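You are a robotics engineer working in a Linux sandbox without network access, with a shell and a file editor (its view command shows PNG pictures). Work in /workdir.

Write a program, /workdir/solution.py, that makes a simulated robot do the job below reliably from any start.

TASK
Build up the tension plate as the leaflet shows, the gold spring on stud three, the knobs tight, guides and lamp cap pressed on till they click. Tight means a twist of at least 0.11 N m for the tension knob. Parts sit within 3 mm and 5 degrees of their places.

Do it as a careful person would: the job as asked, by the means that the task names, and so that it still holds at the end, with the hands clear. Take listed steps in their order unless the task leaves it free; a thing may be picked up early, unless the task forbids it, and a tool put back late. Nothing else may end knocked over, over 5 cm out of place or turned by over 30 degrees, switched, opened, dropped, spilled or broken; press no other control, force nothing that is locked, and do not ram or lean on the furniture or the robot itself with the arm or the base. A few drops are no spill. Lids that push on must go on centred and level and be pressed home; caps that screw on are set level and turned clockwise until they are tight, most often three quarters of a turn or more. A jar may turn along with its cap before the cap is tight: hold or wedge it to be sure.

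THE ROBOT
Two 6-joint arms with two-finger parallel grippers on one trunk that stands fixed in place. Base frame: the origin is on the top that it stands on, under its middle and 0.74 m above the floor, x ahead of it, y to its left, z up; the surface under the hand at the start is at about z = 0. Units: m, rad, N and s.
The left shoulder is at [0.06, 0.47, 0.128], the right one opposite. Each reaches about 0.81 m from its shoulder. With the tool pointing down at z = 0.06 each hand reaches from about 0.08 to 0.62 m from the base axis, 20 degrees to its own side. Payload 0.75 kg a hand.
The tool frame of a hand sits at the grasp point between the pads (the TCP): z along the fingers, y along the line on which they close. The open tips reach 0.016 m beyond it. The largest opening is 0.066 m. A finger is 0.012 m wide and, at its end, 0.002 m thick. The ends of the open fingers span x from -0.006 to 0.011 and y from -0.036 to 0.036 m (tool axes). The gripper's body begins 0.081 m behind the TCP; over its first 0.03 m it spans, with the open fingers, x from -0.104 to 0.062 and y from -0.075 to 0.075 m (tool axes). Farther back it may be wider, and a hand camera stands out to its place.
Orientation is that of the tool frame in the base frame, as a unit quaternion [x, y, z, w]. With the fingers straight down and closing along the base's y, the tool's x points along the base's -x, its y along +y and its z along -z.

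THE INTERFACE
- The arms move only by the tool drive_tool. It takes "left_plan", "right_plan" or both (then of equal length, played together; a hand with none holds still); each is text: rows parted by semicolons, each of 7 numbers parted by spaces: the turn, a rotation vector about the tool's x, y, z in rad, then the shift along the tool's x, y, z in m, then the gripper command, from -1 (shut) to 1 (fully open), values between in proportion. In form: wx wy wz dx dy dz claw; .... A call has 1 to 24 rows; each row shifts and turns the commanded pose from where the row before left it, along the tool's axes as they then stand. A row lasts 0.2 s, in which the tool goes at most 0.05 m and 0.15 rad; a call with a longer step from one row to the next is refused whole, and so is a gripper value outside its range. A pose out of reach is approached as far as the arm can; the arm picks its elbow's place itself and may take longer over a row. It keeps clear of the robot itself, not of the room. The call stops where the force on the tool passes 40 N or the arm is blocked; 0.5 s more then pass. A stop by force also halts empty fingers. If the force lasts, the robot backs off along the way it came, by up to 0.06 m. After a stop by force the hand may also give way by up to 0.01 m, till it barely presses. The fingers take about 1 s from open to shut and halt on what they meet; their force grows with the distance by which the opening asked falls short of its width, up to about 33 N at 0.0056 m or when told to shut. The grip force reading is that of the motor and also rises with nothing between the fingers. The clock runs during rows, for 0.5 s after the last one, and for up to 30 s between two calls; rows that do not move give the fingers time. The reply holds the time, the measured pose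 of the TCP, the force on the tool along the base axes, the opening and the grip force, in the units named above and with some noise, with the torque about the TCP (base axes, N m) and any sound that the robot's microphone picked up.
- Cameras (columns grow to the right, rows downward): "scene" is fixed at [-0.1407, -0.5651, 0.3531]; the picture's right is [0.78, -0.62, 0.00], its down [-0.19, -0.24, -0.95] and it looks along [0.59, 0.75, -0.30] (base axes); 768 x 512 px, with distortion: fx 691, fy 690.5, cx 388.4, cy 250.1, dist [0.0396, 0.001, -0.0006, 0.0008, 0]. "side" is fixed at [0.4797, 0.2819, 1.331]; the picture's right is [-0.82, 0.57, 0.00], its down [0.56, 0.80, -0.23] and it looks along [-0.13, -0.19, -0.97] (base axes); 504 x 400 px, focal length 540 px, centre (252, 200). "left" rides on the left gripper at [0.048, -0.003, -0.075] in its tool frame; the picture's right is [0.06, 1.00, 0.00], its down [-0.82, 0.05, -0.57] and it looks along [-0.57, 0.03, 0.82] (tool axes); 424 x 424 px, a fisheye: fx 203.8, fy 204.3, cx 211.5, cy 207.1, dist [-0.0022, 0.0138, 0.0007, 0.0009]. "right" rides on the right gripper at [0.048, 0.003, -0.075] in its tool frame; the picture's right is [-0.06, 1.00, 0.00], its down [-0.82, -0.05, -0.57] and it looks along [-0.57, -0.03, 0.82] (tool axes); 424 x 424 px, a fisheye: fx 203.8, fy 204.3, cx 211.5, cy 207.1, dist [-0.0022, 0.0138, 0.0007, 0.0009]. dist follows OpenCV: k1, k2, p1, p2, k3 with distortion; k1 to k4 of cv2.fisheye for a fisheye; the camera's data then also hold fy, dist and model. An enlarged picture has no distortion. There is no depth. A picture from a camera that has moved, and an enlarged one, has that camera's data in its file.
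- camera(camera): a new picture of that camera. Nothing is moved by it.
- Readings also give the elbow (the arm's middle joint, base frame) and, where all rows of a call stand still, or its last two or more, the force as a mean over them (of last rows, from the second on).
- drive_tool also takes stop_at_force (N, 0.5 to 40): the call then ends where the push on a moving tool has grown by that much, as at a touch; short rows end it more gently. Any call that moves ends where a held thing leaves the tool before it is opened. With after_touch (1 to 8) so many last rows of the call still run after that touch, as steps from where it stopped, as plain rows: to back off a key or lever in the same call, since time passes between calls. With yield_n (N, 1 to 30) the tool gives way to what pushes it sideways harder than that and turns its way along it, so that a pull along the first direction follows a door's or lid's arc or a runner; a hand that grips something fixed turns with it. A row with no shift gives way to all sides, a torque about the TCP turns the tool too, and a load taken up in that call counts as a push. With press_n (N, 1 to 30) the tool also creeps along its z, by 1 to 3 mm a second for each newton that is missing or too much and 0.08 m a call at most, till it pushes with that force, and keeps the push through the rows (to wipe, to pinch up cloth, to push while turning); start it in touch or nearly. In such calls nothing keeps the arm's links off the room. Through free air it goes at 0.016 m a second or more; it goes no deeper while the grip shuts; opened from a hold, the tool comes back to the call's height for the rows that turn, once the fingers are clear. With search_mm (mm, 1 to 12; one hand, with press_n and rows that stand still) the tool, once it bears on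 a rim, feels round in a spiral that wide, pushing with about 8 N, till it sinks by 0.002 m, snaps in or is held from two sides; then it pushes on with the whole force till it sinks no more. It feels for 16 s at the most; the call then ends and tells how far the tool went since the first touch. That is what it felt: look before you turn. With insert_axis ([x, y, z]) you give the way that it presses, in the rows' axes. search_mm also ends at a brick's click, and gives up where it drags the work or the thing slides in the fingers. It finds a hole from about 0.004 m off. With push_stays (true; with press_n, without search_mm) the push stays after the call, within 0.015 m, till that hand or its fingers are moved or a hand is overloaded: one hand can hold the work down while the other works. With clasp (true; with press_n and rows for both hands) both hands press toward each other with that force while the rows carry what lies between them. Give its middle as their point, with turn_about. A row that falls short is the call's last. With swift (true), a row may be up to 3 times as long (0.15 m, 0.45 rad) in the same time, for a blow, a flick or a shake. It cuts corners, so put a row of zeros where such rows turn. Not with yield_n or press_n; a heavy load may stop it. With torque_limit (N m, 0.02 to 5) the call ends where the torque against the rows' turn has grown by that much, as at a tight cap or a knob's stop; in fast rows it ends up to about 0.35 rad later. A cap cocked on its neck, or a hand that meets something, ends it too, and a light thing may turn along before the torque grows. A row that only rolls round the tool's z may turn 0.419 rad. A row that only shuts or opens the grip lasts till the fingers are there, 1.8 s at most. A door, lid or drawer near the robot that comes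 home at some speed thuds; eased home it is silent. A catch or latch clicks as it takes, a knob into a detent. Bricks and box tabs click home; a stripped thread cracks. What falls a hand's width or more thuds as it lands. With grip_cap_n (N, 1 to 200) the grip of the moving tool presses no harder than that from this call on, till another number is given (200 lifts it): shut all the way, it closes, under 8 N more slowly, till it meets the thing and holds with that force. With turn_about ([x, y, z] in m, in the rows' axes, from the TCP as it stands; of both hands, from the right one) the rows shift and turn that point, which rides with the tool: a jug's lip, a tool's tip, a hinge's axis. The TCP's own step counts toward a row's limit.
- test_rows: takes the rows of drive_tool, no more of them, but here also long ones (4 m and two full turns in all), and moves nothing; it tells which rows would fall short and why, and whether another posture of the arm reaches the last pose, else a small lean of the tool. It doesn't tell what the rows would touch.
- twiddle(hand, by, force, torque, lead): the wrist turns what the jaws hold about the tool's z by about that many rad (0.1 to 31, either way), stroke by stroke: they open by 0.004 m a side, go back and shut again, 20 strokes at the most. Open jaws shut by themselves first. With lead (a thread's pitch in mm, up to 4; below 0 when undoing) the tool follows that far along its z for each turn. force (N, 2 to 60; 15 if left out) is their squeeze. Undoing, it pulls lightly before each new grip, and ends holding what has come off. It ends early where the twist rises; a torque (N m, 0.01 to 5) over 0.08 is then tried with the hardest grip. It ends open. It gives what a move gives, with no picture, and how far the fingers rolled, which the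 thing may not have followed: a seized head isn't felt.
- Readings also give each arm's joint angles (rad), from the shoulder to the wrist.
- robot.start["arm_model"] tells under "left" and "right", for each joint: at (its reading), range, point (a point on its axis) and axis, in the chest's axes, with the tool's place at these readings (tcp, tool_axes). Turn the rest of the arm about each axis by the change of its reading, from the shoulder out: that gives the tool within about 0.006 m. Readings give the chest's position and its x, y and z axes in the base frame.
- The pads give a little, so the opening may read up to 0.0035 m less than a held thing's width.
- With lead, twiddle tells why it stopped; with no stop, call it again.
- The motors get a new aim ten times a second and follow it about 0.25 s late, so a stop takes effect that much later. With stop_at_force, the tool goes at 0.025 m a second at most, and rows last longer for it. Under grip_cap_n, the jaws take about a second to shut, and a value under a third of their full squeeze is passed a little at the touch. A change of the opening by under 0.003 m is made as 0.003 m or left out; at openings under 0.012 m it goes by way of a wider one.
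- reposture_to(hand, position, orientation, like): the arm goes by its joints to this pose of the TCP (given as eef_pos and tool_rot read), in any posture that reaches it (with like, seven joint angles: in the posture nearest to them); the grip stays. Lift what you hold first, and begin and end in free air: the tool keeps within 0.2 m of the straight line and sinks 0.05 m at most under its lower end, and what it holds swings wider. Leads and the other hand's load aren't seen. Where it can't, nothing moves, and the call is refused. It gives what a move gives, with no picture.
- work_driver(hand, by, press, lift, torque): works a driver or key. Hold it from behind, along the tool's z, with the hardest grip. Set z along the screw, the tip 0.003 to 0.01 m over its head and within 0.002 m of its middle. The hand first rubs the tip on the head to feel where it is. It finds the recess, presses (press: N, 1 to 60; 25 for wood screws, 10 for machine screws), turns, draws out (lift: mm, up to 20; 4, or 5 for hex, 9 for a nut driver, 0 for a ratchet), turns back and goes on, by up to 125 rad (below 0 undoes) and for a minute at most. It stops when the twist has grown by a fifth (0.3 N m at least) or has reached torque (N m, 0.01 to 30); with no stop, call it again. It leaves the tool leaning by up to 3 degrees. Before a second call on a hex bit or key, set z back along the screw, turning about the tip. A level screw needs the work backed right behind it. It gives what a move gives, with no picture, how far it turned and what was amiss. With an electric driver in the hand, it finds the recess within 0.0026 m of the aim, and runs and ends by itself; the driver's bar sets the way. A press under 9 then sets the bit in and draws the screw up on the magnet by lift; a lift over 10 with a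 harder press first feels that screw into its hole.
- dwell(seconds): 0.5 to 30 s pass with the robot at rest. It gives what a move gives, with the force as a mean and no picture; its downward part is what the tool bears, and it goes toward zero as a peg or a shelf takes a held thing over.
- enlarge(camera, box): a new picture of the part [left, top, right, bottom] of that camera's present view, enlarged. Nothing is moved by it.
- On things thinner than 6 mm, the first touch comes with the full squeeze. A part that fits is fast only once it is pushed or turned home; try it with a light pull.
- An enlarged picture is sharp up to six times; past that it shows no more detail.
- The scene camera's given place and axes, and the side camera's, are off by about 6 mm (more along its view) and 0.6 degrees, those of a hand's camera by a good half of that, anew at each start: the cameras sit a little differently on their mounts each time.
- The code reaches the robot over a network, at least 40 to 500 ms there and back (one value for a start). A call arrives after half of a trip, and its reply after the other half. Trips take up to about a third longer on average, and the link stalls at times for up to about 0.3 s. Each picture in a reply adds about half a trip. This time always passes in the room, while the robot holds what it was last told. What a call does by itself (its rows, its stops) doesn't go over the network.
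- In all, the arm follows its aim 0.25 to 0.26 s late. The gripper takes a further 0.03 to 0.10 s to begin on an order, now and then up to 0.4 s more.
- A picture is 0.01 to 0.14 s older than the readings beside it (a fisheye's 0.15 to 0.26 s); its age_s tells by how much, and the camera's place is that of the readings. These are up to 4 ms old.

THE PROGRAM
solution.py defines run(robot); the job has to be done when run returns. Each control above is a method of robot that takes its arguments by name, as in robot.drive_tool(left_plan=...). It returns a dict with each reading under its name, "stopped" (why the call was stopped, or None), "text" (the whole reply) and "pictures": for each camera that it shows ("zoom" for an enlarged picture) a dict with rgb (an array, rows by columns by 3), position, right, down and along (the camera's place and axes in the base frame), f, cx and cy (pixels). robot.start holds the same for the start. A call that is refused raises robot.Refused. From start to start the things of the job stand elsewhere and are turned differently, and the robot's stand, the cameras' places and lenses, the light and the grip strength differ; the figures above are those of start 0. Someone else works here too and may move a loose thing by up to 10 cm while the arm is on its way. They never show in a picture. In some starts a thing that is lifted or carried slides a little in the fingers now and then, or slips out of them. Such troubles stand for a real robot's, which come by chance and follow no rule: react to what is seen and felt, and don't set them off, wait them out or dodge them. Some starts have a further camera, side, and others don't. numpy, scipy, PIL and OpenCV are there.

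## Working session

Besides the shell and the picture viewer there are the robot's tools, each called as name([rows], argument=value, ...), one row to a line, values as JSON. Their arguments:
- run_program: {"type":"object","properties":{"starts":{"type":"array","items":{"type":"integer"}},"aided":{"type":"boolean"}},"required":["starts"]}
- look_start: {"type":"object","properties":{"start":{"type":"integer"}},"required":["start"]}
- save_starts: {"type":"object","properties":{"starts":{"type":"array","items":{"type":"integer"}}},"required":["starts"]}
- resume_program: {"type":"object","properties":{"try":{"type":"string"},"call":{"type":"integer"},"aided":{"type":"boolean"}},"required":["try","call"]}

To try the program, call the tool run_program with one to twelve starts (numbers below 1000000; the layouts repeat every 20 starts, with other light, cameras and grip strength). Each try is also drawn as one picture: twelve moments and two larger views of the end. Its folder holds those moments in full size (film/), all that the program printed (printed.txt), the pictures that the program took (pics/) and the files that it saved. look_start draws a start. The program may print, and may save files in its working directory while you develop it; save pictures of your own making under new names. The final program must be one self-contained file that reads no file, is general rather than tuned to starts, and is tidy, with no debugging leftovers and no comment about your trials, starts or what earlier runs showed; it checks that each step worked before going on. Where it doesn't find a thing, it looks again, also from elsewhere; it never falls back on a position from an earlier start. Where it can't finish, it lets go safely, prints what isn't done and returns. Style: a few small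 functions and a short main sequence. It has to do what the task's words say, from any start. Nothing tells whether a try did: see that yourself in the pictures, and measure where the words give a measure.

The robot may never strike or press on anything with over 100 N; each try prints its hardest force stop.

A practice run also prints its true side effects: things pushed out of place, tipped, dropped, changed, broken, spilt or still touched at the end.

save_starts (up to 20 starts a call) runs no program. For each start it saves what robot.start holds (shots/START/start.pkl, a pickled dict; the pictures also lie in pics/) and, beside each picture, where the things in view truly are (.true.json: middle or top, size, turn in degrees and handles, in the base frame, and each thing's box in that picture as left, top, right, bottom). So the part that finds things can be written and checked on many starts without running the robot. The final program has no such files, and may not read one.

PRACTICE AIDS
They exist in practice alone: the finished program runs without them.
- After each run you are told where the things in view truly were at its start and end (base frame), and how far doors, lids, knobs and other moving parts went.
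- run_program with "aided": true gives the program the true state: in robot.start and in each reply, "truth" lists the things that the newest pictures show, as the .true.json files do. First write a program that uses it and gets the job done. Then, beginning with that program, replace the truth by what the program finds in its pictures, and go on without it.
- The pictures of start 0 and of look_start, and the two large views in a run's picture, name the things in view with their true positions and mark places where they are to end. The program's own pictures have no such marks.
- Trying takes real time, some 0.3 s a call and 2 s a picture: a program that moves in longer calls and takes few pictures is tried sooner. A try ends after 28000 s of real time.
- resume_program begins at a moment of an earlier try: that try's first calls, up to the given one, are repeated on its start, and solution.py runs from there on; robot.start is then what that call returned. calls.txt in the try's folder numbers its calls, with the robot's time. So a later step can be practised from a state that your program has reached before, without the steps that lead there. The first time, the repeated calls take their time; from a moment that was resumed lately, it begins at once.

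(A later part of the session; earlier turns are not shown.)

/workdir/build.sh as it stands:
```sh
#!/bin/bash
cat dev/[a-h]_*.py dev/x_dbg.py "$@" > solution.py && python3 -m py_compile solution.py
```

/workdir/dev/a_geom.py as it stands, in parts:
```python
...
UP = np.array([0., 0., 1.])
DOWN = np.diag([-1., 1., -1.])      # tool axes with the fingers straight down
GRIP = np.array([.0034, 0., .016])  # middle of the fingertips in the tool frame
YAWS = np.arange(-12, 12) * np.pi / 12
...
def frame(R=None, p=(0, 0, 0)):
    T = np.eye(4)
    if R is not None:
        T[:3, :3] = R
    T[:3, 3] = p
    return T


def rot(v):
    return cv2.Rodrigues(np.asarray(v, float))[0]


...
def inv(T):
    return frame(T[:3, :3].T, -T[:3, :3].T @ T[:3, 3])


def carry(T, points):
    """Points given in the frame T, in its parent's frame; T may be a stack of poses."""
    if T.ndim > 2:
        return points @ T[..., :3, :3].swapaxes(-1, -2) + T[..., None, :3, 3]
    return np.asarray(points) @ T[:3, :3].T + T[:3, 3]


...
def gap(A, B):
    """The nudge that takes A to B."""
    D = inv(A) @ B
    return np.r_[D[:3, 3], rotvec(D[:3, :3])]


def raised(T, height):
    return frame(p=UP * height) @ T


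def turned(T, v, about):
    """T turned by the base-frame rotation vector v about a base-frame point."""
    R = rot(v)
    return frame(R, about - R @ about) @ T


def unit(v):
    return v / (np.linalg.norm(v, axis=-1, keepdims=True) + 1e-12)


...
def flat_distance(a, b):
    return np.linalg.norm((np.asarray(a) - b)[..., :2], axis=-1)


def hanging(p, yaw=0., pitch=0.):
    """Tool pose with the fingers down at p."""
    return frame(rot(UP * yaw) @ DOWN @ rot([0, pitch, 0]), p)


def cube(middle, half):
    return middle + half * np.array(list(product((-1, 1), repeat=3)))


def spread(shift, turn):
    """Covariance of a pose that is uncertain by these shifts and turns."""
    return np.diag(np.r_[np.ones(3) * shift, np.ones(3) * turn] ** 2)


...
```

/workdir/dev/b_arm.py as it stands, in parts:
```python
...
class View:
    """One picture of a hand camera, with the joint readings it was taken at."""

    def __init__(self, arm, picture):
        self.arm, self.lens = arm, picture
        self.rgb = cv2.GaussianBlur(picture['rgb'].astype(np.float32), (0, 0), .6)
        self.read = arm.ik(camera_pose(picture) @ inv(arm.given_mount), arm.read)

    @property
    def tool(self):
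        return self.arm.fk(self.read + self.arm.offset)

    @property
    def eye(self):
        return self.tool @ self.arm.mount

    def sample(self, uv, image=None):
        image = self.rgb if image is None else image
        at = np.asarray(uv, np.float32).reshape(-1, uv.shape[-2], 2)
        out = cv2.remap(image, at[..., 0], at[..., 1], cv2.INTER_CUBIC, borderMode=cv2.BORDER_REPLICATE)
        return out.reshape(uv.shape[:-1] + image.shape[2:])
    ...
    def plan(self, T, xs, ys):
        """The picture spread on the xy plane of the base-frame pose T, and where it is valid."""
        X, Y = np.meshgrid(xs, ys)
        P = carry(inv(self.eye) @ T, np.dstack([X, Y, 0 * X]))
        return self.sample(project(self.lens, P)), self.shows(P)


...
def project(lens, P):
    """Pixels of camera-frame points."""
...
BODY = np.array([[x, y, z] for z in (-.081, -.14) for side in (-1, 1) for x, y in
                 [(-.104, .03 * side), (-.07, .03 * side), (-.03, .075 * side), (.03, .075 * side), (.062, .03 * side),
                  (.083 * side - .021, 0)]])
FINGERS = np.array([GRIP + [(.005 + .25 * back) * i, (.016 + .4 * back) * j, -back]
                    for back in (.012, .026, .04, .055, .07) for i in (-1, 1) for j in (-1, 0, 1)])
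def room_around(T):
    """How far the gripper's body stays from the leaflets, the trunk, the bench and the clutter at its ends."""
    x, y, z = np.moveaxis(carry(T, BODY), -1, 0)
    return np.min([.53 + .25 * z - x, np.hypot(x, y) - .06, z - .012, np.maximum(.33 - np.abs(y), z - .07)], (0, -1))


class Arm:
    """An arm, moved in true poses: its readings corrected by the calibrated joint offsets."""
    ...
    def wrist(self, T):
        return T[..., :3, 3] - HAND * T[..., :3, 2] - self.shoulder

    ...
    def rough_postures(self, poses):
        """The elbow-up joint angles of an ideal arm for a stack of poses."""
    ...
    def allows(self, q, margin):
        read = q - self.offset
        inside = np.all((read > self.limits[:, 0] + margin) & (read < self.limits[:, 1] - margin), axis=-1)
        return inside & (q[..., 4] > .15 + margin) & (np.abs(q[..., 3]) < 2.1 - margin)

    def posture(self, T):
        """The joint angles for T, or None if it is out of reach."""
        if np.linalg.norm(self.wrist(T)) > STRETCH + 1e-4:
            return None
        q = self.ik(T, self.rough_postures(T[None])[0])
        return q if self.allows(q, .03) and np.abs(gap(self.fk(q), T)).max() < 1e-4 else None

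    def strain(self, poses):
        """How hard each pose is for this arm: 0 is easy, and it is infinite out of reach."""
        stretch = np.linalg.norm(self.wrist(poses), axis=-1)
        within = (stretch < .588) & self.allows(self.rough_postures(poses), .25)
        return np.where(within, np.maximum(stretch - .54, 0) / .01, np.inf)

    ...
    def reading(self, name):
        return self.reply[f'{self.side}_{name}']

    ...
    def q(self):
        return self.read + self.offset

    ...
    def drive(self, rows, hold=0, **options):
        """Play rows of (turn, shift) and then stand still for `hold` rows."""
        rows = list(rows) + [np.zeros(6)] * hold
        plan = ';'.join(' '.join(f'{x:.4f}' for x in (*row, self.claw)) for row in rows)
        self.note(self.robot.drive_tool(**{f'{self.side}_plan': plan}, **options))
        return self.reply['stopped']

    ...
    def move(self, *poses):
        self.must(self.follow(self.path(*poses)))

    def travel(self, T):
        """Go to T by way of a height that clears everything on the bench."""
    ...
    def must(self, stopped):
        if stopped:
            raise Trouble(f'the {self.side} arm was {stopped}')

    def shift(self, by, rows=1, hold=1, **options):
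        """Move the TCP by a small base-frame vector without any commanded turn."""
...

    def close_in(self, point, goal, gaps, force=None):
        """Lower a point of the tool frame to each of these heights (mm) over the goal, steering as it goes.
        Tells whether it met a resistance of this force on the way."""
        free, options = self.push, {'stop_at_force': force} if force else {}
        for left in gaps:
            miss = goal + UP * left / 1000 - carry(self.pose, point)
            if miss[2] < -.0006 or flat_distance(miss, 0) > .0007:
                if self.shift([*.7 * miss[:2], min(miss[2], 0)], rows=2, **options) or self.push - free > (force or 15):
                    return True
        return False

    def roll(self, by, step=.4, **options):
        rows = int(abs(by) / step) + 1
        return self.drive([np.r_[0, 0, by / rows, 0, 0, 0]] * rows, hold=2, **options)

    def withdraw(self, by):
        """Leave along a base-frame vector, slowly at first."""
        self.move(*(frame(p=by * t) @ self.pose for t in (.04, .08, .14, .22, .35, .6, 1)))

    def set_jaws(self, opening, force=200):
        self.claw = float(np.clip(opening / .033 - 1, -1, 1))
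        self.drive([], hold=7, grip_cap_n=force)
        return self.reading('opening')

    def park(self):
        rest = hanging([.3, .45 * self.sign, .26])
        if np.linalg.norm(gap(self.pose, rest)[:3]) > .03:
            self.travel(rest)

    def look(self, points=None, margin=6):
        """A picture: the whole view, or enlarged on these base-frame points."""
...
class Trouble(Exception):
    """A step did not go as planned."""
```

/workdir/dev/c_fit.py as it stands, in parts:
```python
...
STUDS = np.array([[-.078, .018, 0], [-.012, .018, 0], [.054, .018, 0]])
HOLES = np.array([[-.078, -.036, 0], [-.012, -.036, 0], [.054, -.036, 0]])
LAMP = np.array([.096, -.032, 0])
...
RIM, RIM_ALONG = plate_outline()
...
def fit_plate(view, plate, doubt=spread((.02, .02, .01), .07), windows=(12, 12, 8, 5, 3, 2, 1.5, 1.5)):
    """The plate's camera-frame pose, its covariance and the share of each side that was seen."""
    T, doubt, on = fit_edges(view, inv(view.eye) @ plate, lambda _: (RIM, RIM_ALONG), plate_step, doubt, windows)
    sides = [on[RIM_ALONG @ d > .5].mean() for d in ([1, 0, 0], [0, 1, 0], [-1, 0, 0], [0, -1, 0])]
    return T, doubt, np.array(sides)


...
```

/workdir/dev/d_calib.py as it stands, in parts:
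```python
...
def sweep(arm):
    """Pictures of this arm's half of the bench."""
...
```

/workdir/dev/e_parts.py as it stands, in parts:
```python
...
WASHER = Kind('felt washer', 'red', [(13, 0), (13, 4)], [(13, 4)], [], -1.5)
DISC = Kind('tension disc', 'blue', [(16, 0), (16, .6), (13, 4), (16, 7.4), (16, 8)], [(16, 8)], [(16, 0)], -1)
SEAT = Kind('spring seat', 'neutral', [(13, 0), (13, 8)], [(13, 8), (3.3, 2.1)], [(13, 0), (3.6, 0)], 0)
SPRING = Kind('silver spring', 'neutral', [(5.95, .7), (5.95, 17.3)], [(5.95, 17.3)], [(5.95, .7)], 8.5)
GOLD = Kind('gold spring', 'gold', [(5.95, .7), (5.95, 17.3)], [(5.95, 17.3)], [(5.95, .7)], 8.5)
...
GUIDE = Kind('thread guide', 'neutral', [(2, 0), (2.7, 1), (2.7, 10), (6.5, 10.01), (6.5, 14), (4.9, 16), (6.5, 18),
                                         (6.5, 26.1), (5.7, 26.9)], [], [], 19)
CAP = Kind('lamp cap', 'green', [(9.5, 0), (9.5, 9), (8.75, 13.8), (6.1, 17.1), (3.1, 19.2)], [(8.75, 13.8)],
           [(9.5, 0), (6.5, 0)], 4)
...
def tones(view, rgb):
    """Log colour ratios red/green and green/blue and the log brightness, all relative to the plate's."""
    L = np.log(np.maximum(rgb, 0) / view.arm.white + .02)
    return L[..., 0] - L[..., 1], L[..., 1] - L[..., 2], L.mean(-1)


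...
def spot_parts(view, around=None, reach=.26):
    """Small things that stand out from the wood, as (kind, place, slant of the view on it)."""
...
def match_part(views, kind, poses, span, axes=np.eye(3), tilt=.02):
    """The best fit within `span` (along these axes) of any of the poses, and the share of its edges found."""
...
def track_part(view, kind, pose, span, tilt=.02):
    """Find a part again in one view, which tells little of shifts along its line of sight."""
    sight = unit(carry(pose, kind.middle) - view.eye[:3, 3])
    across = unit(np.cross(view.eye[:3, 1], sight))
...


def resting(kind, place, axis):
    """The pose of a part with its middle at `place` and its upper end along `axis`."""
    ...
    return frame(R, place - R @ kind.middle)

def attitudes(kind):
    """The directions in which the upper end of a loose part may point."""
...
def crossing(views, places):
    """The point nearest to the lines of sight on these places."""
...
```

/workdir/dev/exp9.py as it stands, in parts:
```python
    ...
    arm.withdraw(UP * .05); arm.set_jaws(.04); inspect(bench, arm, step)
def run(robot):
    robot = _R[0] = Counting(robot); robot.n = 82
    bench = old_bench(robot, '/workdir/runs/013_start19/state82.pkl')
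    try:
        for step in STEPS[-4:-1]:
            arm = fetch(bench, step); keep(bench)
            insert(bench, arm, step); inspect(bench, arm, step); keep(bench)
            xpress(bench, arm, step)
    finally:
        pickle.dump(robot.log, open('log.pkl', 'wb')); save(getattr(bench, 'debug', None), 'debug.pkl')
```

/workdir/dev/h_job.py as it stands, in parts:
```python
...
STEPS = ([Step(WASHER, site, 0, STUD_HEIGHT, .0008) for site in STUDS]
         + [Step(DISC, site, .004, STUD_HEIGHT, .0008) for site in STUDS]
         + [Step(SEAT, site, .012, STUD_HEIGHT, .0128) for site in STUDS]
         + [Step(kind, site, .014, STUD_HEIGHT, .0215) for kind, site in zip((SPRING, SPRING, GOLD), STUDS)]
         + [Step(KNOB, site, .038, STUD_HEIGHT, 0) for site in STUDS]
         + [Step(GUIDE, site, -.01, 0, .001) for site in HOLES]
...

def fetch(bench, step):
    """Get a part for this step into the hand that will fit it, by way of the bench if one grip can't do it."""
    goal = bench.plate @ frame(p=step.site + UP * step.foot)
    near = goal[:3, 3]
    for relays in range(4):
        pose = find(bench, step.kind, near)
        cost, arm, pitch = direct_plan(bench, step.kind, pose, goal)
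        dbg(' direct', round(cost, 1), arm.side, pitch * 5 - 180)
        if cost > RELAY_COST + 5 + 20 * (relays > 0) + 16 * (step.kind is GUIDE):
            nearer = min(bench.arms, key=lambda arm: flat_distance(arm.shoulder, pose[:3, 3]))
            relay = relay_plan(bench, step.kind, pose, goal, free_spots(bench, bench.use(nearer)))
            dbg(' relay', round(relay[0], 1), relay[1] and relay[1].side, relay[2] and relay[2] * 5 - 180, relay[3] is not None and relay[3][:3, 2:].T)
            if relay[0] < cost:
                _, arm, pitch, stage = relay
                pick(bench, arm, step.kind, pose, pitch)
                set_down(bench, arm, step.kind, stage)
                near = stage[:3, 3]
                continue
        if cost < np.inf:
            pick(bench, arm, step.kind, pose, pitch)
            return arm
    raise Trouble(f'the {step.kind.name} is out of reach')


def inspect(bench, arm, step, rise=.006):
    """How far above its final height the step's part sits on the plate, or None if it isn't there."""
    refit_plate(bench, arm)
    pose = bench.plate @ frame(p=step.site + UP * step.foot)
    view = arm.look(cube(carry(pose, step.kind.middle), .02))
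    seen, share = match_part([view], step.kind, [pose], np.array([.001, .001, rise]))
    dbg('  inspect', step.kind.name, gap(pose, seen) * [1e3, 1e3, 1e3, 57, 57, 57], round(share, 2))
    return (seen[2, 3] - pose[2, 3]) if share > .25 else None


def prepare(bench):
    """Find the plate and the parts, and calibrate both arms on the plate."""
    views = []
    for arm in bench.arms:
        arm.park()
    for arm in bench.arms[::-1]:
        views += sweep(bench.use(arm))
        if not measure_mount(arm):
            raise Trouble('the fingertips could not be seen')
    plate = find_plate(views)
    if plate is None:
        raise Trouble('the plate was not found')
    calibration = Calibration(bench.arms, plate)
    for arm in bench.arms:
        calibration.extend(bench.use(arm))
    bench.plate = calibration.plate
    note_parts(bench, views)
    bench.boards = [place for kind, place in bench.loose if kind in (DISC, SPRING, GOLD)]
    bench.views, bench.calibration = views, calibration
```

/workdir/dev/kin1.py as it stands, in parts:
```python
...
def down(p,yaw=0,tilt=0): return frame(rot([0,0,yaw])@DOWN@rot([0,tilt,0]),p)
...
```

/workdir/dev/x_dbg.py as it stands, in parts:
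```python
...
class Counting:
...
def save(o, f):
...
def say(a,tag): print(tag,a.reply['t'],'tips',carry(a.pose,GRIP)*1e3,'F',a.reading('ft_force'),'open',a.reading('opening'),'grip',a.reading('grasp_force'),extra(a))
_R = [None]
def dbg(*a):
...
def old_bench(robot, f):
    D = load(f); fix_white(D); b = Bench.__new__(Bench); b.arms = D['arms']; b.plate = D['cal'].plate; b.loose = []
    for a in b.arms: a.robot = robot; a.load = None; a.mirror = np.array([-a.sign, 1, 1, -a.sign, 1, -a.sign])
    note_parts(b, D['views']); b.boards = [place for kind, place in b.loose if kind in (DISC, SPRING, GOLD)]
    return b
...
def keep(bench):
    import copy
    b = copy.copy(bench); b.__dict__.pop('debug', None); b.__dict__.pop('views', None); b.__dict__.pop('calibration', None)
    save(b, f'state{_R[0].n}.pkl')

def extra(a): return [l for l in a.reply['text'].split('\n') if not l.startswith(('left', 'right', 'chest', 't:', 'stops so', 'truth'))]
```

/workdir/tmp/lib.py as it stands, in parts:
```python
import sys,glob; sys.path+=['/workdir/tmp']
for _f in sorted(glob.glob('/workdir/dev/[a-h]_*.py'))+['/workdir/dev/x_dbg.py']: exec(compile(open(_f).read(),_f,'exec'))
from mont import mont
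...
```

View /workdir/tmp/a.png

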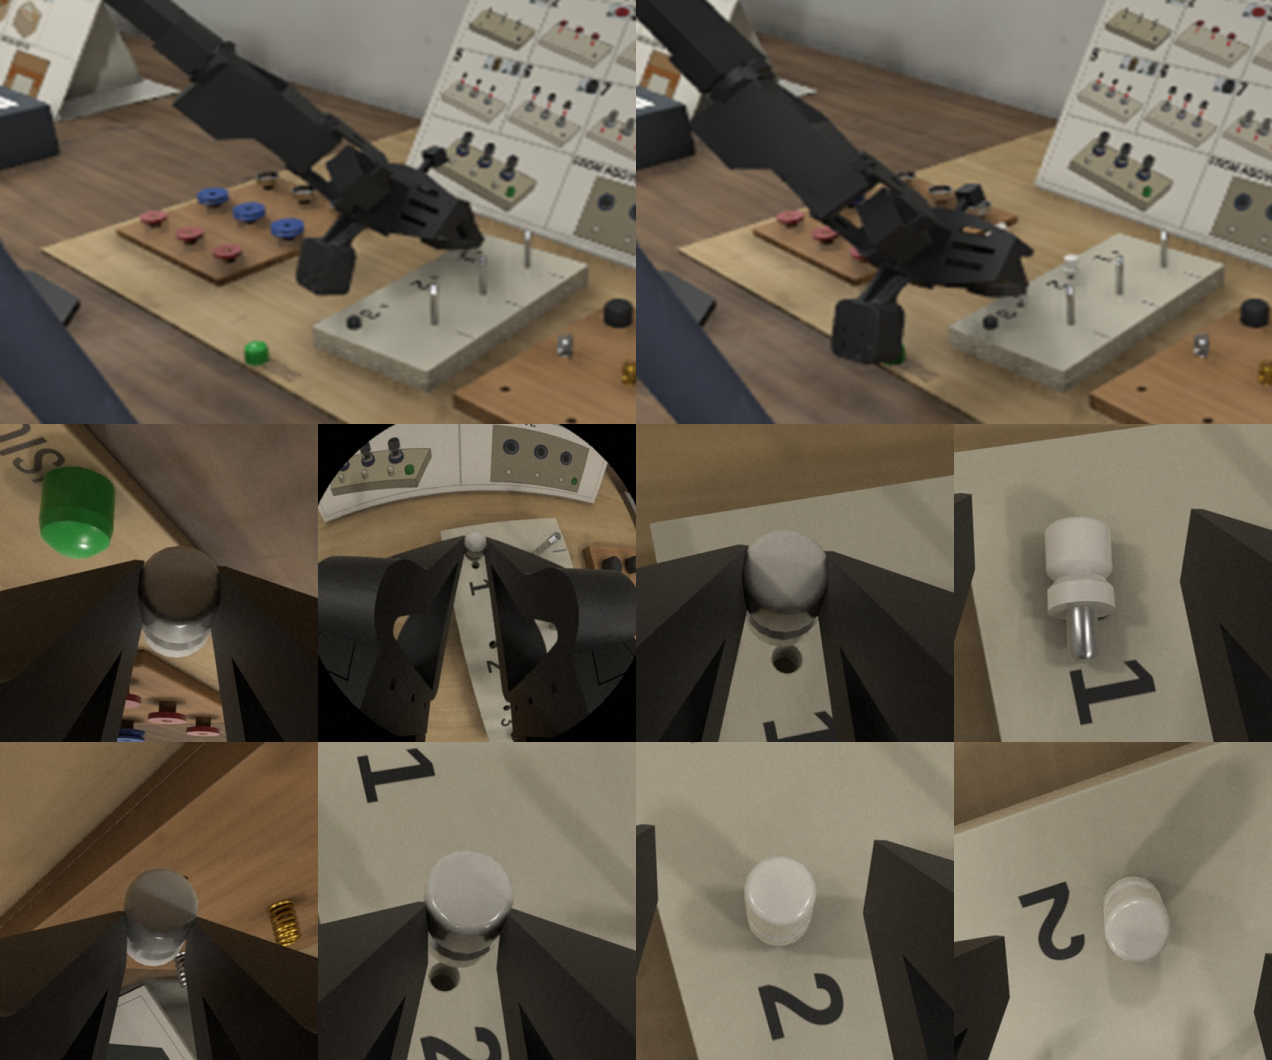

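```bash
cd /workdir; cat > dev/f_plan.py <<'E'
# ---------------------------------------------------------------- planning

DEGREES = np.arange(-180, 180, 5)
PITCHES = np.array([frame(DOWN @ rot([0, pitch, 0])) for pitch in np.radians(DEGREES)])
SPINS = np.array([frame(rot(UP * yaw)) for yaw in YAWS])
POOR_VIEW = np.maximum(-DEGREES, 0) / 4  # the cost of fitting a part with the camera on the low side
RELAY_COST = 7
Route = namedtuple('Route', 'cost picker pick_pitch fitter fit_pitch')


class Bench:
    """The arms and what is known of the things around them."""

    def __init__(self, robot):
        self.arms = [Arm(robot, 'left'), Arm(robot, 'right')]
        self.plate = None
        self.loose = []  # (kind, place) of the parts still to be fitted

    def use(self, arm):
        """Take the other arm out of this one's way."""
        self.arms[self.arms[0] is arm].park()
        return arm

    def clearance(self, poses):
        """How far the hand stays from everything but the thing between its fingers."""
        posts = [(*p[:2], .018, .086) for p in carry(self.plate, STUDS)]
        posts += [(*p[:2], .012, .05) for p in carry(self.plate, [*HOLES, LAMP])]
        posts += [(*p[:2], kind.radius + .004, p[2] + .014) for kind, p in self.loose]
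        room, tips, P = room_around(poses), carry(poses, GRIP[None])[:, 0], carry(poses, np.vstack([BODY, FINGERS]))
        for x, y, radius, top in posts:
            gaps = np.maximum(np.hypot(P[..., 0] - x, P[..., 1] - y) - radius, P[..., 2] - top).min(1)
            room = np.minimum(room, np.where(flat_distance(tips, [x, y, 0]) < .02, 1, gaps))
        return room

    def cost(self, arm, poses):
        """How awkward each of these tool poses is: 0 is easy, and it is infinite if it can't be taken."""
        flat = poses.reshape(-1, 4, 4)
        slope = np.abs(flat[:, 2, 1])
        cost = np.where(slope < .3, (lean(flat) + slope) / .1, np.inf)
        some = lean(flat) < .72
        cost[~some] = np.inf
        if some.any():
            room = self.clearance(flat[some])
            cost[some] += arm.strain(flat[some]) + np.where(room < 0, np.inf, np.maximum(.015 - room, 0) / .003)
        return cost.reshape(poses.shape[:-2])

    def easiest(self, arm, poses):
        cost = self.cost(arm, poses)
        if cost.min() == np.inf:
            raise Trouble(f'the {arm.side} arm finds no way to reach there')
        return poses.reshape(-1, 4, 4)[cost.argmin()]


def lean(poses):
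    return np.arccos(np.clip(-poses[..., 2, 2], -1, 1))


def lowest_tip(poses, opening):
    """The height of the lowest corner of the fingertips."""
    return carry(poses, cube(GRIP, np.array([.005, opening / 2, 0])))[..., 2].min(-1)


def grips_at(height):
    """Tool poses in a part's frame with the fingertips on its axis, by their pitch to it and their turn about it."""
    return frame(p=UP * height) @ SPINS @ PITCHES[:, None] @ frame(p=-GRIP)


def grips(kind, pose):
    """Tool poses that take a resting part; unless it is upright they leave its upper end free for the other hand."""
    lying = abs(pose[2, 2]) < .7
    hold = .001 if lying else kind.hold if pose[2, 2] > 0 else .0065
    poses = pose @ grips_at(hold)
    poses[..., 2, 3] += carry(pose, UP * hold)[2] - .0037 * lying - lowest_tip(poses, kind.opening)
    return poses


def grip_costs(bench, kind, pose):
    """The cost of the easiest grip, by arm and pitch."""
    poses = grips(kind, pose)
    return np.array([np.where(lean(poses) < .62, bench.cost(arm, poses), np.inf).min(1) for arm in bench.arms])


def route(bench, take, put, upright):
    """The cheapest way with these grip costs: in one grip if the part is upright, else from hand to hand."""
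    if upright:
        k, pitch = np.unravel_index((take + put).argmin(), take.shape)
        return Route((take + put).min(), bench.arms[k], pitch, bench.arms[k], pitch)
    return min((Route(take[k].min() + put[1 - k].min(), bench.arms[k], take[k].argmin(), bench.arms[1 - k], put[1 - k].argmin())
                for k in (0, 1)), key=lambda way: way.cost)


def relay(bench, kind, pose, take, put, spots):
    """The cheapest way to a set-down on one of the spots, counting the way on from there, and the pose at the spot."""
    lying = abs(pose[2, 2]) < .7
    options = []
    for spot, axis in product(spots, attitudes(GUIDE)[1::4] if lying else [pose[:3, 2]]):
        stage = resting(kind, spot + UP * (kind.radius if lying else kind.height / 2), axis)
        between = grip_costs(bench, kind, stage)
        way = route(bench, take, between, True)
        options.append((way._replace(cost=way.cost + RELAY_COST + route(bench, between, put, axis[2] > .7).cost), stage))
    return min(options, key=lambda option: option[0].cost, default=(Route(np.inf, *[None] * 4), None))


def free_spots(arm):
    """Some places in the middle of the bench where the wood is bare and flat."""
    grid, spots = np.arange(-.2, .2, .002), []
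    plane = frame(p=[.28, 0, .01])
    arm.travel(hanging([.28, .048 * arm.sign, .255], arm.sign * np.pi / 2))
    view = arm.look()
    rgb, valid = view.plan(plane, grid, grid)
    a, b, light = tones(view, cv2.GaussianBlur(rgb, (0, 0), .8))
    step = sum(cv2.morphologyEx(t, cv2.MORPH_GRADIENT, np.ones((4, 4))) for t in (a, b, .4 * light))
    bare = valid & (step < .12) & (a + b > .12)
    room = cv2.distanceTransform(bare.astype(np.uint8), cv2.DIST_L2, 5) * .002
    X, Y = np.meshgrid(grid, grid)
    places = carry(plane, np.dstack([X, Y, 0 * X - .004]))
    room *= (places[..., 0] > .14) & (places[..., 0] < .44)
    dbg_save('spots', (view, rgb, step, room.copy()))
    while room.max() > .026 and len(spots) < 12:
        spots.append(places.reshape(-1, 3)[room.argmax()])
        room *= flat_distance(places, spots[-1]) > .04
    return spots


def meeting(giver, taker, kind, pitch):
    """Where the giver should hold the part for the taker, and the taker's grip in the part's frame."""
    holds = grips_at(kind.hold)[pitch]
    R = (giver.load @ holds)[:, :3, :3]
    misfit = np.abs(R[:, 1, 1]) if kind.radius > .009 else 1 - np.abs(R[:, 1, 1]) + np.maximum(R[:, 2, 0], 0)
    turns = np.array([frame(R) for R in Rotation.random(4000, random_state=0).as_matrix()])
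    best = (np.inf, None, None)
    for hold, x, y in product(holds[misfit < misfit.min() + .02], (.24, .3, .36), (-.06, 0, .06)):
        gives = frame(p=[x, y, .22]) @ turns @ frame(p=-GRIP)
        takes = gives @ giver.load @ hold
        cost = 2 * lean(takes) / .1 + lean(gives) / .1
        for arm, poses in ((giver, gives), (taker, takes), (taker, takes @ frame(p=-.1 * UP))):
            apart = (poses[:, 1, 2] * arm.sign < .05) & (room_around(poses) > .04)
            cost += np.where(apart, arm.strain(poses), np.inf)
        if cost.min() < best[0]:
            best = (cost.min(), gives[cost.argmin()], hold)
    if best[0] == np.inf:
        raise Trouble(f'the hands find no way to pass on the {kind.name}')
    return best[1:]


E
cat > dev/g_hand.py <<'E'
# ---------------------------------------------------------------- finding parts

def note_parts(bench, views):
    """Add the parts that these views show to the bench's list, each as it is seen from most nearly above."""
    for kind, place, slant in sorted((part for view in views for part in spot_parts(view)), key=lambda part: part[2]):
        known = any(flat_distance(place, p) < .025 for _, p in bench.loose)
        if not known and slant < .62 and .1 < place[0] < .56 and abs(place[1]) < .58:
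            bench.loose.append((kind, place))


def survey(bench):
    bench.loose = []
    note_parts(bench, [view for arm in bench.arms for view in sweep(bench.use(arm))])


def lookout(bench, place):
    """An arm and a pose over the place in which it can roll its wrist both ways."""
    leans = [np.zeros(3)] + [by * np.array([np.cos(a), np.sin(a), 0]) for by in (.15, .3, .45, .6) for a in YAWS[::2]]
    poses = np.array([turned(hanging(place, yaw), by, place) for by in leans for yaw in YAWS[::2]]) @ frame(p=-.095 * UP)
    rolled = poses[:, None] @ np.array([frame(rot(UP * roll)) for roll in np.linspace(-1.3, 1.3, 5)])
    free = bench.clearance(rolled.reshape(-1, 4, 4)).reshape(-1, 5).min(1) > .005
    cost = np.array([np.where(free & (np.abs(arm.rough_postures(poses)[:, 5]) < 1.4), arm.strain(poses), np.inf)
                     + lean(poses) / .1 + flat_distance(place, arm.shoulder) for arm in bench.arms])
    if cost.min() == np.inf:
        raise Trouble('a part lies where no camera can see it closely')
    k, best = np.unravel_index(cost.argmin(), cost.shape)
    return bench.use(bench.arms[k]), poses[best]


def look_twice(arm, T, place):
    """Two close pictures of a place from either side, by a roll of the wrist about the pose T."""
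    arm.claw = 1.
    arm.travel(T @ frame(rot(-1.3 * UP)))
    first = arm.look(cube(place, .02))
    arm.must(arm.roll(2.6))
    return [first, arm.look(cube(place, .02))]


def measure(bench, kind, place):
    """The pose of the part of this kind at about this place, or None if it isn't there."""
    views = look_twice(*lookout(bench, place), place)
    seen = [min(spot_parts(view, place, .06), key=lambda part: flat_distance(part[1], place), default=None) for view in views]
    if None in seen or kind not in [part[0] for part in seen]:
        dbg('not seen', kind.name, place * 1e3, [s and s[0].name for s in seen])
        return None
    middle, span = crossing(views, [part[1] for part in seen]), np.array([.004, .004, .008])
    fits = [match_part(views, kind, [resting(kind, middle, axis) for axis in axes], span)
            for axes in (attitudes(kind)[:1], attitudes(kind)[1:]) if axes]
    pose, share = max(fits, key=lambda fit: fit[1] + .08 * (fit[0][2, 2] > .9))
    dbg('measured', kind.name, 'spot', place * 1e3, 'foot', pose[:3, 3] * 1e3, 'axis', pose[:3, 2], np.array([f[1] for f in fits]))
    axis = UP * np.sign(pose[2, 2]) if abs(pose[2, 2]) > .7 else unit(pose[:3, 2] * [1, 1, 0])
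    return resting(kind, carry(pose, kind.middle), axis) if share > .3 else None


def find(bench, kind, near):
    """The pose of a loose part of this kind. If none is where it was seen, the bench is searched again."""
    for search in range(3):
        if search:
            survey(bench)
        for part in sorted((part for part in bench.loose if part[0] is kind), key=lambda part: flat_distance(part[1], near)):
            bench.loose = [other for other in bench.loose if other is not part]
            pose = measure(bench, *part)
            if pose is not None:
                return pose
    raise Trouble(f'no {kind.name} was found')


# ---------------------------------------------------------------- handling parts

def check_load(arm, kind, tilt=.015):
    """Measure how the part lies in the fingers; it is trouble if they don't hold it."""
    expected = arm.pose @ arm.load
    view = arm.look(cube(carry(expected, kind.middle), .016))
    pose, share = track_part(view, kind, expected, .004, tilt)
    dbg('   load', kind.name, (inv(view.tool) @ pose)[:3, 3] * 1e3, 'change', gap(expected, pose) * [1e3, 1e3, 1e3, 57, 57, 57], round(share, 2), arm.reading('opening'))
    dbg_save('load', (view, kind, expected, pose))
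    if share < .22 or not .002 < arm.reading('opening') < 2 * kind.radius + .003:
        raise Trouble(f'the {kind.name} is not held properly')
    arm.load = inv(view.tool) @ pose


def grasp(arm, kind, pose, T, way):
    """Come along `way` to the tool pose T, corrected by a last look at the part, and shut the fingers on it."""
    arm.claw = kind.opening / .033 - 1
    arm.travel(frame(p=-.03 * way) @ T)
    view = arm.look(cube(carry(pose, kind.middle), .02))
    seen, share = track_part(view, kind, pose, .006)
    by = carry(seen, kind.middle) - carry(pose, kind.middle)
    dbg('  grasp', arm.side, 'lean', round(np.degrees(lean(T))), 'stretch', round(np.linalg.norm(arm.wrist(T)), 3), 'moved', by * 1e3, round(share, 2))
    dbg_save('grasp', (view, kind, pose, seen))
    if share < .22:
        raise Trouble(f'the {kind.name} is no longer where it was')
    stopped = arm.close_in(GRIP, carry(T, GRIP) + by, (18, 11, 6, 2, 0, 0), 12, way)
    dbg('   at', (carry(arm.pose, GRIP) - carry(T, GRIP) - by) * 1e3, stopped and 'STOP')
    arm.set_jaws(0, 20 if kind is WASHER else 200)
    load = inv(arm.pose) @ frame(p=by) @ pose
    arm.load = resting_in_hand(load, kind)


def resting_in_hand(load, kind):
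    """A part's pose in the tool frame once the pads have centred it and squared it up."""
    axis = unit(load[:3, 2] * [1, kind.height < kind.radius, 1])
    across = unit(np.cross([0, 1, 0], axis))
    R = np.c_[across, np.cross(axis, across), axis]
    return frame(R, carry(load, kind.middle) * [1, 0, 1] - R @ kind.middle)


def pick(bench, arm, kind, pose, pitch):
    grasp(arm, kind, pose, bench.easiest(bench.use(arm), grips(kind, pose)[pitch]), -UP)
    arm.withdraw(UP * .05)
    check_load(arm, kind)


def release(arm, kind, way=UP):
    arm.set_jaws(kind.opening)
    arm.load = None
    arm.withdraw(way * .05)


def set_down(bench, arm, kind, stage):
    """Lower the held part to about this pose until it rests on the wood, and let go."""
    T = bench.easiest(arm, stage @ SPINS @ inv(arm.load))
    arm.travel(raised(T, .035))
    check_load(arm, kind)
    for _ in range(5):
        height = arm.pose[2, 3]
        left = height - T[2, 3] + .012
        stopped = arm.shift(-UP * left, rows=int(left / .003) + 1, stop_at_force=5)
        dbg('   touch', (arm.pose @ arm.load)[:3, 3] * 1e3, arm.reading('ft_force'), stopped and 'STOP')
        if not stopped or height - arm.pose[2, 3] < .002:
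            break
    bench.loose.append((kind, carry(arm.pose @ arm.load, kind.middle)))
    release(arm, kind)


def hand_over(giver, taker, kind, pitch):
    """Pass the part to the other hand, which takes it by its upper end."""
    G, hold = meeting(giver, taker, kind, pitch)
    giver.move(raised(giver.pose, .2 - giver.pose[2, 3]), G)
    check_load(giver, kind)
    pose = giver.pose @ giver.load
    T = pose @ hold @ frame(p=-.09 * UP)
    dbg('  meet', giver.side, G[:3, 3], np.degrees(giver.q), np.degrees(taker.rough_postures(T[None])[0]))
    T = T @ frame(rot(-UP * (taker.rough_postures(T[None]) * taker.mirror)[0, 5]))
    views = look_twice(taker, T, carry(pose, kind.middle))
    seen, share = match_part(views, kind, [pose], np.full(3, .006), tilt=.03)
    dbg('   offered', gap(pose, seen) * [1e3, 1e3, 1e3, 57, 57, 57], round(share, 2))
    dbg_save('offer', (views, kind, pose, seen))
    if share < .22:
        raise Trouble(f'the {kind.name} can not be seen in the other hand')
    grasp(taker, kind, seen, seen @ hold, (seen @ hold)[:3, 2])
    release(giver, kind, -giver.pose[:3, 2])
    giver.park()
    check_load(taker, kind)


def refit_plate(bench, arm):
    """Measure the plate anew from where the hand is, so that both are known in the same terms."""
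    view = arm.look()
    T, _, sides = fit_plate(view, bench.plate, spread((.005, .005, .001), (.003, .003, .03)), (6, 4, 3, 2, 1.5, 1.5))
    dbg('   plate', gap(bench.plate, view.eye @ T) * 1e3, sides)
    if min(sides[::2].max(), sides[1::2].max()) > .3:
        P = view.eye @ T
        bench.plate = frame(rot(UP * np.arctan2(P[1, 0], P[0, 0])), P[:3, 3])
        return True
    return False


def rim_in_view(bench, arm, poses):
    """For each tool pose, the share of the plate's long and short sides that its camera sees past the fingers."""
    P = np.array([carry(inv(T @ arm.mount) @ bench.plate, RIM) for T in poses])
    u, v = np.moveaxis(project(arm.lens, P) - [arm.lens['cx'], arm.lens['cy']], -1, 0)
    seen = (np.hypot(u, v) < 195) & (v < -10)
    sides = np.array([seen[:, RIM_ALONG @ d > .5].mean(1) for d in ([1, 0, 0], [-1, 0, 0], [0, 1, 0], [0, -1, 0])])
    return np.minimum(sides[:2].max(0), sides[2:].max(0))


def insert(bench, arm, step):
    """Bring the held part over its stud or hole and down as far as it goes lightly."""
    def options(height):
        return bench.plate @ frame(p=step.site + UP * height) @ SPINS @ inv(arm.load)

    over = options(step.gate + .016)
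    cost = bench.cost(arm, options(step.foot)) + bench.cost(arm, over) + 8 * np.maximum(.8 - rim_in_view(bench, arm, over), 0)
    spin = cost.argmin()
    if cost[spin] == np.inf:
        raise Trouble(f'the {step.kind.name} can not be brought to its place')
    arm.travel(options(.06)[spin])
    refit_plate(bench, arm)
    dbg('  insert', arm.side, 'cost', round(cost[spin], 1), 'stretch', round(np.linalg.norm(arm.wrist(over[spin])), 3), 'rim', round(rim_in_view(bench, arm, over)[spin], 2))
    for attempt in range(4):
        if step.gate < .03 or attempt:
            arm.move(options(step.gate + .018)[spin])
            refit_plate(bench, arm)
        check_load(arm, step.kind, .05 if attempt else .015)
        foot = arm.load[:3, 3]
        gate = carry(bench.plate, step.site + UP * step.gate)
        arm.close_in(foot, gate, (11, 8, 6, 4, 2, 1))
        dbg('   gate', (carry(arm.pose, foot) - gate) * 1e3, 'tilt', (arm.pose @ arm.load)[:2, 2] * 57)
        fingers = lowest_tip(arm.pose, step.kind.opening) - carry(arm.pose, foot)[2]
        depth = step.gate - max(step.foot + .0008, step.floor - fingers)
        gaps = [-mm for mm in (2, 5, 9, 16, 24, 31, 36) if mm < depth * 1000 - 2] + [-depth * 1000] * 2
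        stopped = arm.close_in(foot, gate, gaps, 8)
        reached = gate[2] - carry(arm.pose, foot)[2]
        dbg('   down', (carry(arm.pose, foot) - gate) * 1e3, 'of', round(depth * 1e3, 1), arm.reading('ft_force'), stopped and 'STOP')
        if reached > min(depth - .001, .005):
            return
        arm.withdraw(UP * .03)
    raise Trouble(f'the {step.kind.name} would not go on')


E
python3 - <<'E'
s=open('dev/h_job.py').read()
a=s.index('def fetch('); b=s.index('def inspect(')
s=s[:a]+'''def fetch(bench, step):
    """Get a part for this step into the hand that will fit it, by way of the bench or the other hand if need be."""
    kind, goal = step.kind, bench.plate @ frame(p=step.site + UP * step.foot)
    near = goal[:3, 3]
    for relays in range(3):
        pose = find(bench, kind, near)
        take, put = grip_costs(bench, kind, pose), grip_costs(bench, kind, goal) + POOR_VIEW
        way, stage = route(bench, take, put, pose[2, 2] > .7), None
        dbg(' route', round(way.cost, 1), way.picker.side, DEGREES[way.pick_pitch], way.fitter.side, DEGREES[way.fit_pitch], 'least', round(take.min() + put.min(), 1))
        if way.cost > take.min() + put.min() + RELAY_COST + 3 + 10 * relays:
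            spots = free_spots(bench.use(bench.arms[take.min(1).argmin()]))
            way, stage = min((way, None), relay(bench, kind, pose, take, put, spots), key=lambda option: option[0].cost)
            dbg(' relay', len(spots), round(way.cost, 1), way.picker.side, DEGREES[way.pick_pitch], stage is not None and stage[:3, 2:].T.ravel())
        if way.cost == np.inf:
            break
        pick(bench, way.picker, kind, pose, way.pick_pitch)
        if stage is None:
            if way.fitter is not way.picker:
                hand_over(way.picker, way.fitter, kind, way.fit_pitch)
            return way.fitter
        set_down(bench, way.picker, kind, stage)
        near = stage[:3, 3]
    raise Trouble(f'the {kind.name} is out of reach')


'''+s[b:]
s=s.replace("    bench.boards = [place for kind, place in bench.loose if kind in (DISC, SPRING, GOLD)]\n","")
open('dev/h_job.py','w').write(s)

s=open('dev/b_arm.py').read()
a=s.index('    def close_in('); b=s.index('    def roll(')
s=s[:a]+'''    def close_in(self, point, goal, gaps, force=None, way=-UP):
        """Bring a point of the tool frame along `way` to each of these gaps (mm) from the goal, steering as it goes.
        Tells whether it met a resistance of this force."""
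        free, options = self.push(way), {'stop_at_force': force} if force else {}
        for left in gaps:
            miss = goal - carry(self.pose, point)
            ahead, aside = max(miss @ way - left / 1000, 0), miss - way * (miss @ way)
            if ahead > .0006 or np.linalg.norm(aside) > .0007:
                if self.shift(way * ahead + .7 * aside, rows=2, **options) or self.push(way) - free > (force or 15):
                    return True
        return False

'''+s[b:]
s=s.replace('''    @property
    def push(self):
        """The force with which the hand bears down."""
        return self.reading('ft_force')[2]
''','''    def push(self, way=-UP):
        """The force with which the hand bears this way."""
        return -way @ self.reading('ft_force')
''').replace("z - .012, np.max","z - .035, np.max")
open('dev/b_arm.py','w').write(s)

s=open('dev/e_parts.py').read()
s=s.replace("(5.7, 26.9)], [], [], 19)","(5.7, 26.9)], [], [], 12.5)").replace("[(5.95, .7)], 8.5)","[(5.95, .7)], 9.5)")
open('dev/e_parts.py','w').write(s)

s=open('dev/x_dbg.py').read()
s=s.replace("; b.boards = [place for kind, place in b.loose if kind in (DISC, SPRING, GOLD)]","")
s+='''
import copy
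_S = []
def _freeze(o):
    if isinstance(o, View):
        v = View.__new__(View); v.__dict__.update(o.__dict__); v.arm = copy.copy(o.arm); v.arm.robot = None; v.arm.reply = None
        v.arm.lens = {k: x for k, x in v.arm.lens.items() if k != 'rgb'}; v.rgb = None
        return v
    return type(o)(map(_freeze, o)) if type(o) in (list, tuple) else o
def dbg_save(tag, o):
    if _R[0] is not None: _S.append((_R[0].n, tag, _freeze(o)))
def dump(robot):
    pickle.dump(robot.log, open('log.pkl', 'wb')); save(_S, 'seen.pkl')
'''
open('dev/x_dbg.py','w').write(s)
E
cat > tmp/q1.py <<'E'
exec(open('tmp/lib.py').read())
import time
for s in (0,8,19):
    import glob
    b=old_bench(None,glob.glob(f'runs/013_start{s}/state*.pkl')[0])
    spots=[np.array([x,y,.006]) for x in (.17,.21) for y in (-.08,-.04,0,.04,.08)]
    for st in STEPS:
        goal=b.plate@frame(p=st.site+UP*st.foot)
        part=min((p for p in b.loose if p[0] is st.kind),key=lambda p:flat_distance(p[1],goal[:3,3]),default=None)
        b.loose=[p for p in b.loose if p is not part]
        k=st.kind; z={WASHER:.025,DISC:.025,SEAT:.025,CAP:.006}.get(k,.021)
        ax=UP if k is not GUIDE else np.array([np.cos(st.site[0]*50),np.sin(st.site[0]*50),0])
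        if k is CAP and s==8: ax=-UP
        pose=resting(k,np.r_[part[1][:2],z+k.height/2 if k is not GUIDE else .0125],ax)
        t0=time.time(); take,put=grip_costs(b,k,pose),grip_costs(b,k,goal)+POOR_VIEW; w=route(b,take,put,ax[2]>.7)
        f=lambda w:f'{w.cost:5.1f} {w.picker.side} {DEGREES[w.pick_pitch]} {w.fitter.side} {DEGREES[w.fit_pitch]}'
        out=f'{k.name:14} {f(w)} least {take.min()+put.min():.1f}'
        if w.cost>take.min()+put.min()+10:
            w,pose=relay(b,k,pose,take,put,spots); out+=f' relay {f(w)} {pose[:3,3]}'
            w=route(b,grip_costs(b,k,pose),put,ax[2]>.7); out+=' then '+f(w)
        if w.picker is not w.fitter:
            T=b.easiest(w.picker,grips(k,pose)[w.pick_pitch]); w.picker.load=resting_in_hand(inv(T)@pose,k)
            G,hold=meeting(w.picker,w.fitter,k,w.fit_pitch); K=G@w.picker.load@hold
            out+=f'\n      meet {G[:3,3]} z {G[:3,2]} x {G[:3,0]} q {np.degrees(w.picker.posture(G)).round()} | z {K[:3,2]} q {np.degrees(w.fitter.posture(K)).round()}'
        if w.cost>0 or 'relay' in out or 'meet' in out: print(out,f'({time.time()-t0:.1f}s)')
E
python3 tmp/q1.py
```

```text
felt washer      0.0 left 0 left 0 least 0.0 (0.0s)
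felt washer      0.0 left 0 left 0 least 0.0 (0.0s)
felt washer      0.0 left 0 left 0 least 0.0 (0.0s)
tension disc     0.0 left 0 left 0 least 0.0 (0.0s)
tension disc     0.0 left 0 left 0 least 0.0 (0.0s)
tension disc     0.0 left 0 left 0 least 0.0 (0.0s)
spring seat      0.0 left 0 left 0 least 0.0 (0.0s)
spring seat      0.0 left 0 left 0 least 0.0 (0.0s)
spring seat      0.0 left 0 left 0 least 0.0 (0.0s)
silver spring    8.1 left 20 left 20 least 0.0 (0.0s)
silver spring    inf left -180 left -180 least 0.0 relay   7.0 right 0 right 0 [0.17 0.   0.01] then   0.0 left 0 left 0 (0.2s)
gold spring     13.7 left 35 left 35 least 0.0 relay   7.0 right 0 right 0 [0.17 0.   0.01] then   0.0 left 0 left 0 (0.1s)
tension knob    11.9 left 25 left 25 least 0.9 relay   7.9 right 0 right 0 [0.17 0.   0.01] then   0.0 left 0 left 0 (0.1s)
tension knob     inf left -180 left -180 least 0.0 relay   7.0 right 0 right 0 [0.17 0.   0.01] then   0.0 left 0 left 0 (0.1s)
tension knob     inf left -180 left -180 least 0.0 relay   7.0 right 0 right 0 [0.17 0.   0.01] then   0.0 left 0 left 0 (0.1s)
thread guide     1.4 right 90 left 0 least 1.4
      meet [0.3  0.04 0.22] z [ 0.07  0.93 -0.36] x [-0.16  0.37  0.92] q [ 55.  12. 100.  87.  28.  71.] | z [ 0.16 -0.37 -0.92] q [ 58.   5.  84.   3.  68. 145.] (0.2s)
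thread guide     0.1 right -90 left 0 least 0.1
      meet [0.25 0.05 0.23] z [-0.65  0.69 -0.31] x [ 0.18 -0.25 -0.95] q [ 50.  31.  72.  74.  80. -98.] | z [ 0.18 -0.25 -0.95] q [  69.    4.   84.   -5.   75. -158.] (0.2s)
thread guide     3.0 right -90 left 0 least 3.0
      meet [0.25 0.05 0.23] z [-0.65  0.69 -0.31] x [ 0.18 -0.25 -0.95] q [ 50.  31.  72.  74.  80. -98.] | z [ 0.18 -0.25 -0.95] q [  69.    4.   84.   -5.   75. -158.] (0.2s)
lamp cap        12.3 left 20 left 20 least 3.7 (0.0s)
felt washer      6.9 left 10 left 10 least 0.0 (0.0s)
felt washer      2.3 left 0 left 0 least 1.8 (0.0s)
felt washer      0.0 left 0 left 0 least 0.0 (0.0s)
tension disc     7.0 left 10 left 10 least 0.0 (0.0s)
tension disc     2.3 left 5 left 5 least 1.4 (0.0s)
tension disc     0.0 left 0 left 0 least 0.0 (0.0s)
spring seat      7.1 left 10 left 10 least 0.0 (0.0s)
spring seat      2.5 left 0 left 0 least 1.6 (0.0s)
spring seat      0.0 left 0 left 0 least 0.0 (0.0s)
silver spring    0.0 right 0 right 0 least 0.0 (0.0s)
silver spring    3.9 right 0 right 0 least 1.8 (0.0s)
gold spring     10.8 right 20 right 20 least 0.0 relay   7.0 right 0 right 0 [ 0.17 -0.04  0.01] then   0.0 left 0 left 0 (0.1s)
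tension knob     0.0 right 0 right 0 least 0.0 (0.0s)
tension knob     4.4 right 0 right 0 least 1.8 (0.0s)
tension knob    10.2 right 25 right 25 least 0.0 relay   7.0 right 0 right 0 [ 0.17 -0.04  0.01] then   0.0 left 0 left 0 (0.1s)
thread guide     0.0 left -90 right 0 least 0.0
      meet [ 0.24 -0.05  0.23] z [ 0.03 -0.96 -0.29] x [-0.04  0.29 -0.96] q [  62.    8.  109.  106.   26. -114.] | z [-0.04  0.29 -0.96] q [ 61.   7.  80.  10.  80. 148.] (0.2s)
thread guide     8.3 right 100 left 5 least 6.9
      meet [ 0.25 -0.01  0.22] z [-0.76  0.63 -0.17] x [-0.07  0.18  0.98] q [44. 29. 82. 79. 92. 74.] | z [ 0.26 -0.34 -0.91] q [  73.   10.   77.   -9.   69. -145.] (0.2s)
thread guide     4.2 right -90 left 10 least 4.2
      meet [ 0.25 -0.01  0.23] z [-0.65  0.69 -0.31] x [ 0.18 -0.25 -0.95] q [  45.   22.   86.   73.   83. -105.] | z [ 0.29 -0.37 -0.88] q [  74.    9.   80.  -11.   65. -151.] (0.2s)
lamp cap         6.0 right 155 left 0 least 0.8
      meet [ 0.31 -0.07  0.21] z [-0.37  0.91  0.19] x [ 0.09 -0.17  0.98] q [ 34.  22. 112. 106.  89.  46.] | z [ 0.3  -0.76 -0.58] q [ 65.  11.  92.   7.  23. -97.] (0.4s)
felt washer      0.0 left 0 left 0 least 0.0 (0.0s)
felt washer      0.0 left 0 left 0 least 0.0 (0.0s)
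felt washer      0.0 left 0 left 0 least 0.0 (0.0s)
tension disc     0.0 left 0 left 0 least 0.0 (0.0s)
tension disc     0.0 left 0 left 0 least 0.0 (0.0s)
tension disc     0.0 left 0 left 0 least 0.0 (0.0s)
spring seat      0.0 left 0 left 0 least 0.0 (0.0s)
spring seat      0.0 left 0 left 0 least 0.0 (0.0s)
spring seat      0.0 left 0 left 0 least 0.0 (0.0s)
silver spring    0.4 left 0 left 0 least 0.4 (0.0s)
silver spring   10.3 left 25 left 25 least 0.0 relay   7.0 right 0 right 0 [ 0.17 -0.04  0.01] then   0.0 left 0 left 0 (0.2s)
gold spring      4.9 left 10 left 10 least 0.9 (0.0s)
tension knob     4.7 left 0 left 0 least 2.6 (0.0s)
tension knob     9.1 left 15 left 15 least 2.9 (0.0s)
tension knob    13.5 right 25 right 25 least 0.7 relay   7.7 right 0 right 0 [ 0.17 -0.04  0.01] then   0.0 left 0 left 0 (0.1s)
thread guide     inf left 65 right -180 least 11.5 relay  22.8 left 65 left 65 [ 0.18 -0.09  0.01] then   0.0 right -90 left 0
      meet [0.25 0.05 0.23] z [-0.65  0.69 -0.31] x [ 0.18 -0.25 -0.95] q [ 50.  31.  72.  74.  80. -98.] | z [ 0.18 -0.25 -0.95] q [  69.    4.   84.   -5.   75. -158.] (0.5s)
thread guide     0.0 right -90 left 0 least 0.0
      meet [0.25 0.05 0.23] z [-0.65  0.69 -0.31] x [ 0.18 -0.25 -0.95] q [ 50.  31.  72.  74.  80. -98.] | z [ 0.18 -0.25 -0.95] q [  69.    4.   84.   -5.   75. -158.] (0.2s)
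thread guide     2.9 right -85 left 0 least 2.9
      meet [0.24 0.05 0.23] z [ 0.    0.91 -0.41] x [ 0.04 -0.41 -0.91] q [ 62.   8. 103.  78.  26. -91.] | z [ 0.04 -0.32 -0.95] q [ 63.   3.  85.   7.  74. 153.] (0.2s)
lamp cap         0.0 left 0 left 0 least 0.0 (0.0s)
```

```bash
cd /workdir; python3 - <<'E'
s=open('dev/b_arm.py').read()
s=s.replace('''        stretch = np.linalg.norm(self.wrist(poses), axis=-1)
        within = (stretch < .588) & self.allows(self.rough_postures(poses), .25)
        return np.where(within, np.maximum(stretch - .54, 0) / .01, np.inf)''','''        stretch, q = np.linalg.norm(self.wrist(poses), axis=-1), self.rough_postures(poses)
        cost = np.maximum(stretch - .54, 0) / .01 + np.maximum(.8 - q[:, 4], 0) / .08
        return np.where((stretch < .588) & self.allows(q, .25), cost, np.inf)''')
open('dev/b_arm.py','w').write(s)
s=open('dev/exp9.py').read()
s=s[:s.index('def run')]
s+='''def run(robot):
    robot = _R[0] = Counting(robot); robot.n = 82; t0 = time.time()
    bench = old_bench(robot, '/workdir/runs/013_start19/state82.pkl')
    try:
        for step in STEPS[-2:-4:-1]:
            arm = fetch(bench, step); keep(bench); print('real', time.time() - t0, time.process_time())
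            insert(bench, arm, step); keep(bench)
            for f in (12, 18, 24, 30):
                arm.drive([], hold=8, press_n=f, insert_axis=(-arm.pose[2, :3]).tolist()); say(arm, f'press {f}')
                if arm.reply.get('heard'): break
            arm.drive([], hold=8, press_n=1, insert_axis=(-arm.pose[2, :3]).tolist()); say(arm, 'unload')
            release(arm, step.kind); inspect(bench, arm, step); keep(bench); print('real', time.time() - t0, time.process_time())
    finally:
        dump(robot)
'''
open('dev/exp9.py','w').write(s)
E
./build.sh dev/exp9.py
```

```text
(no output)
```

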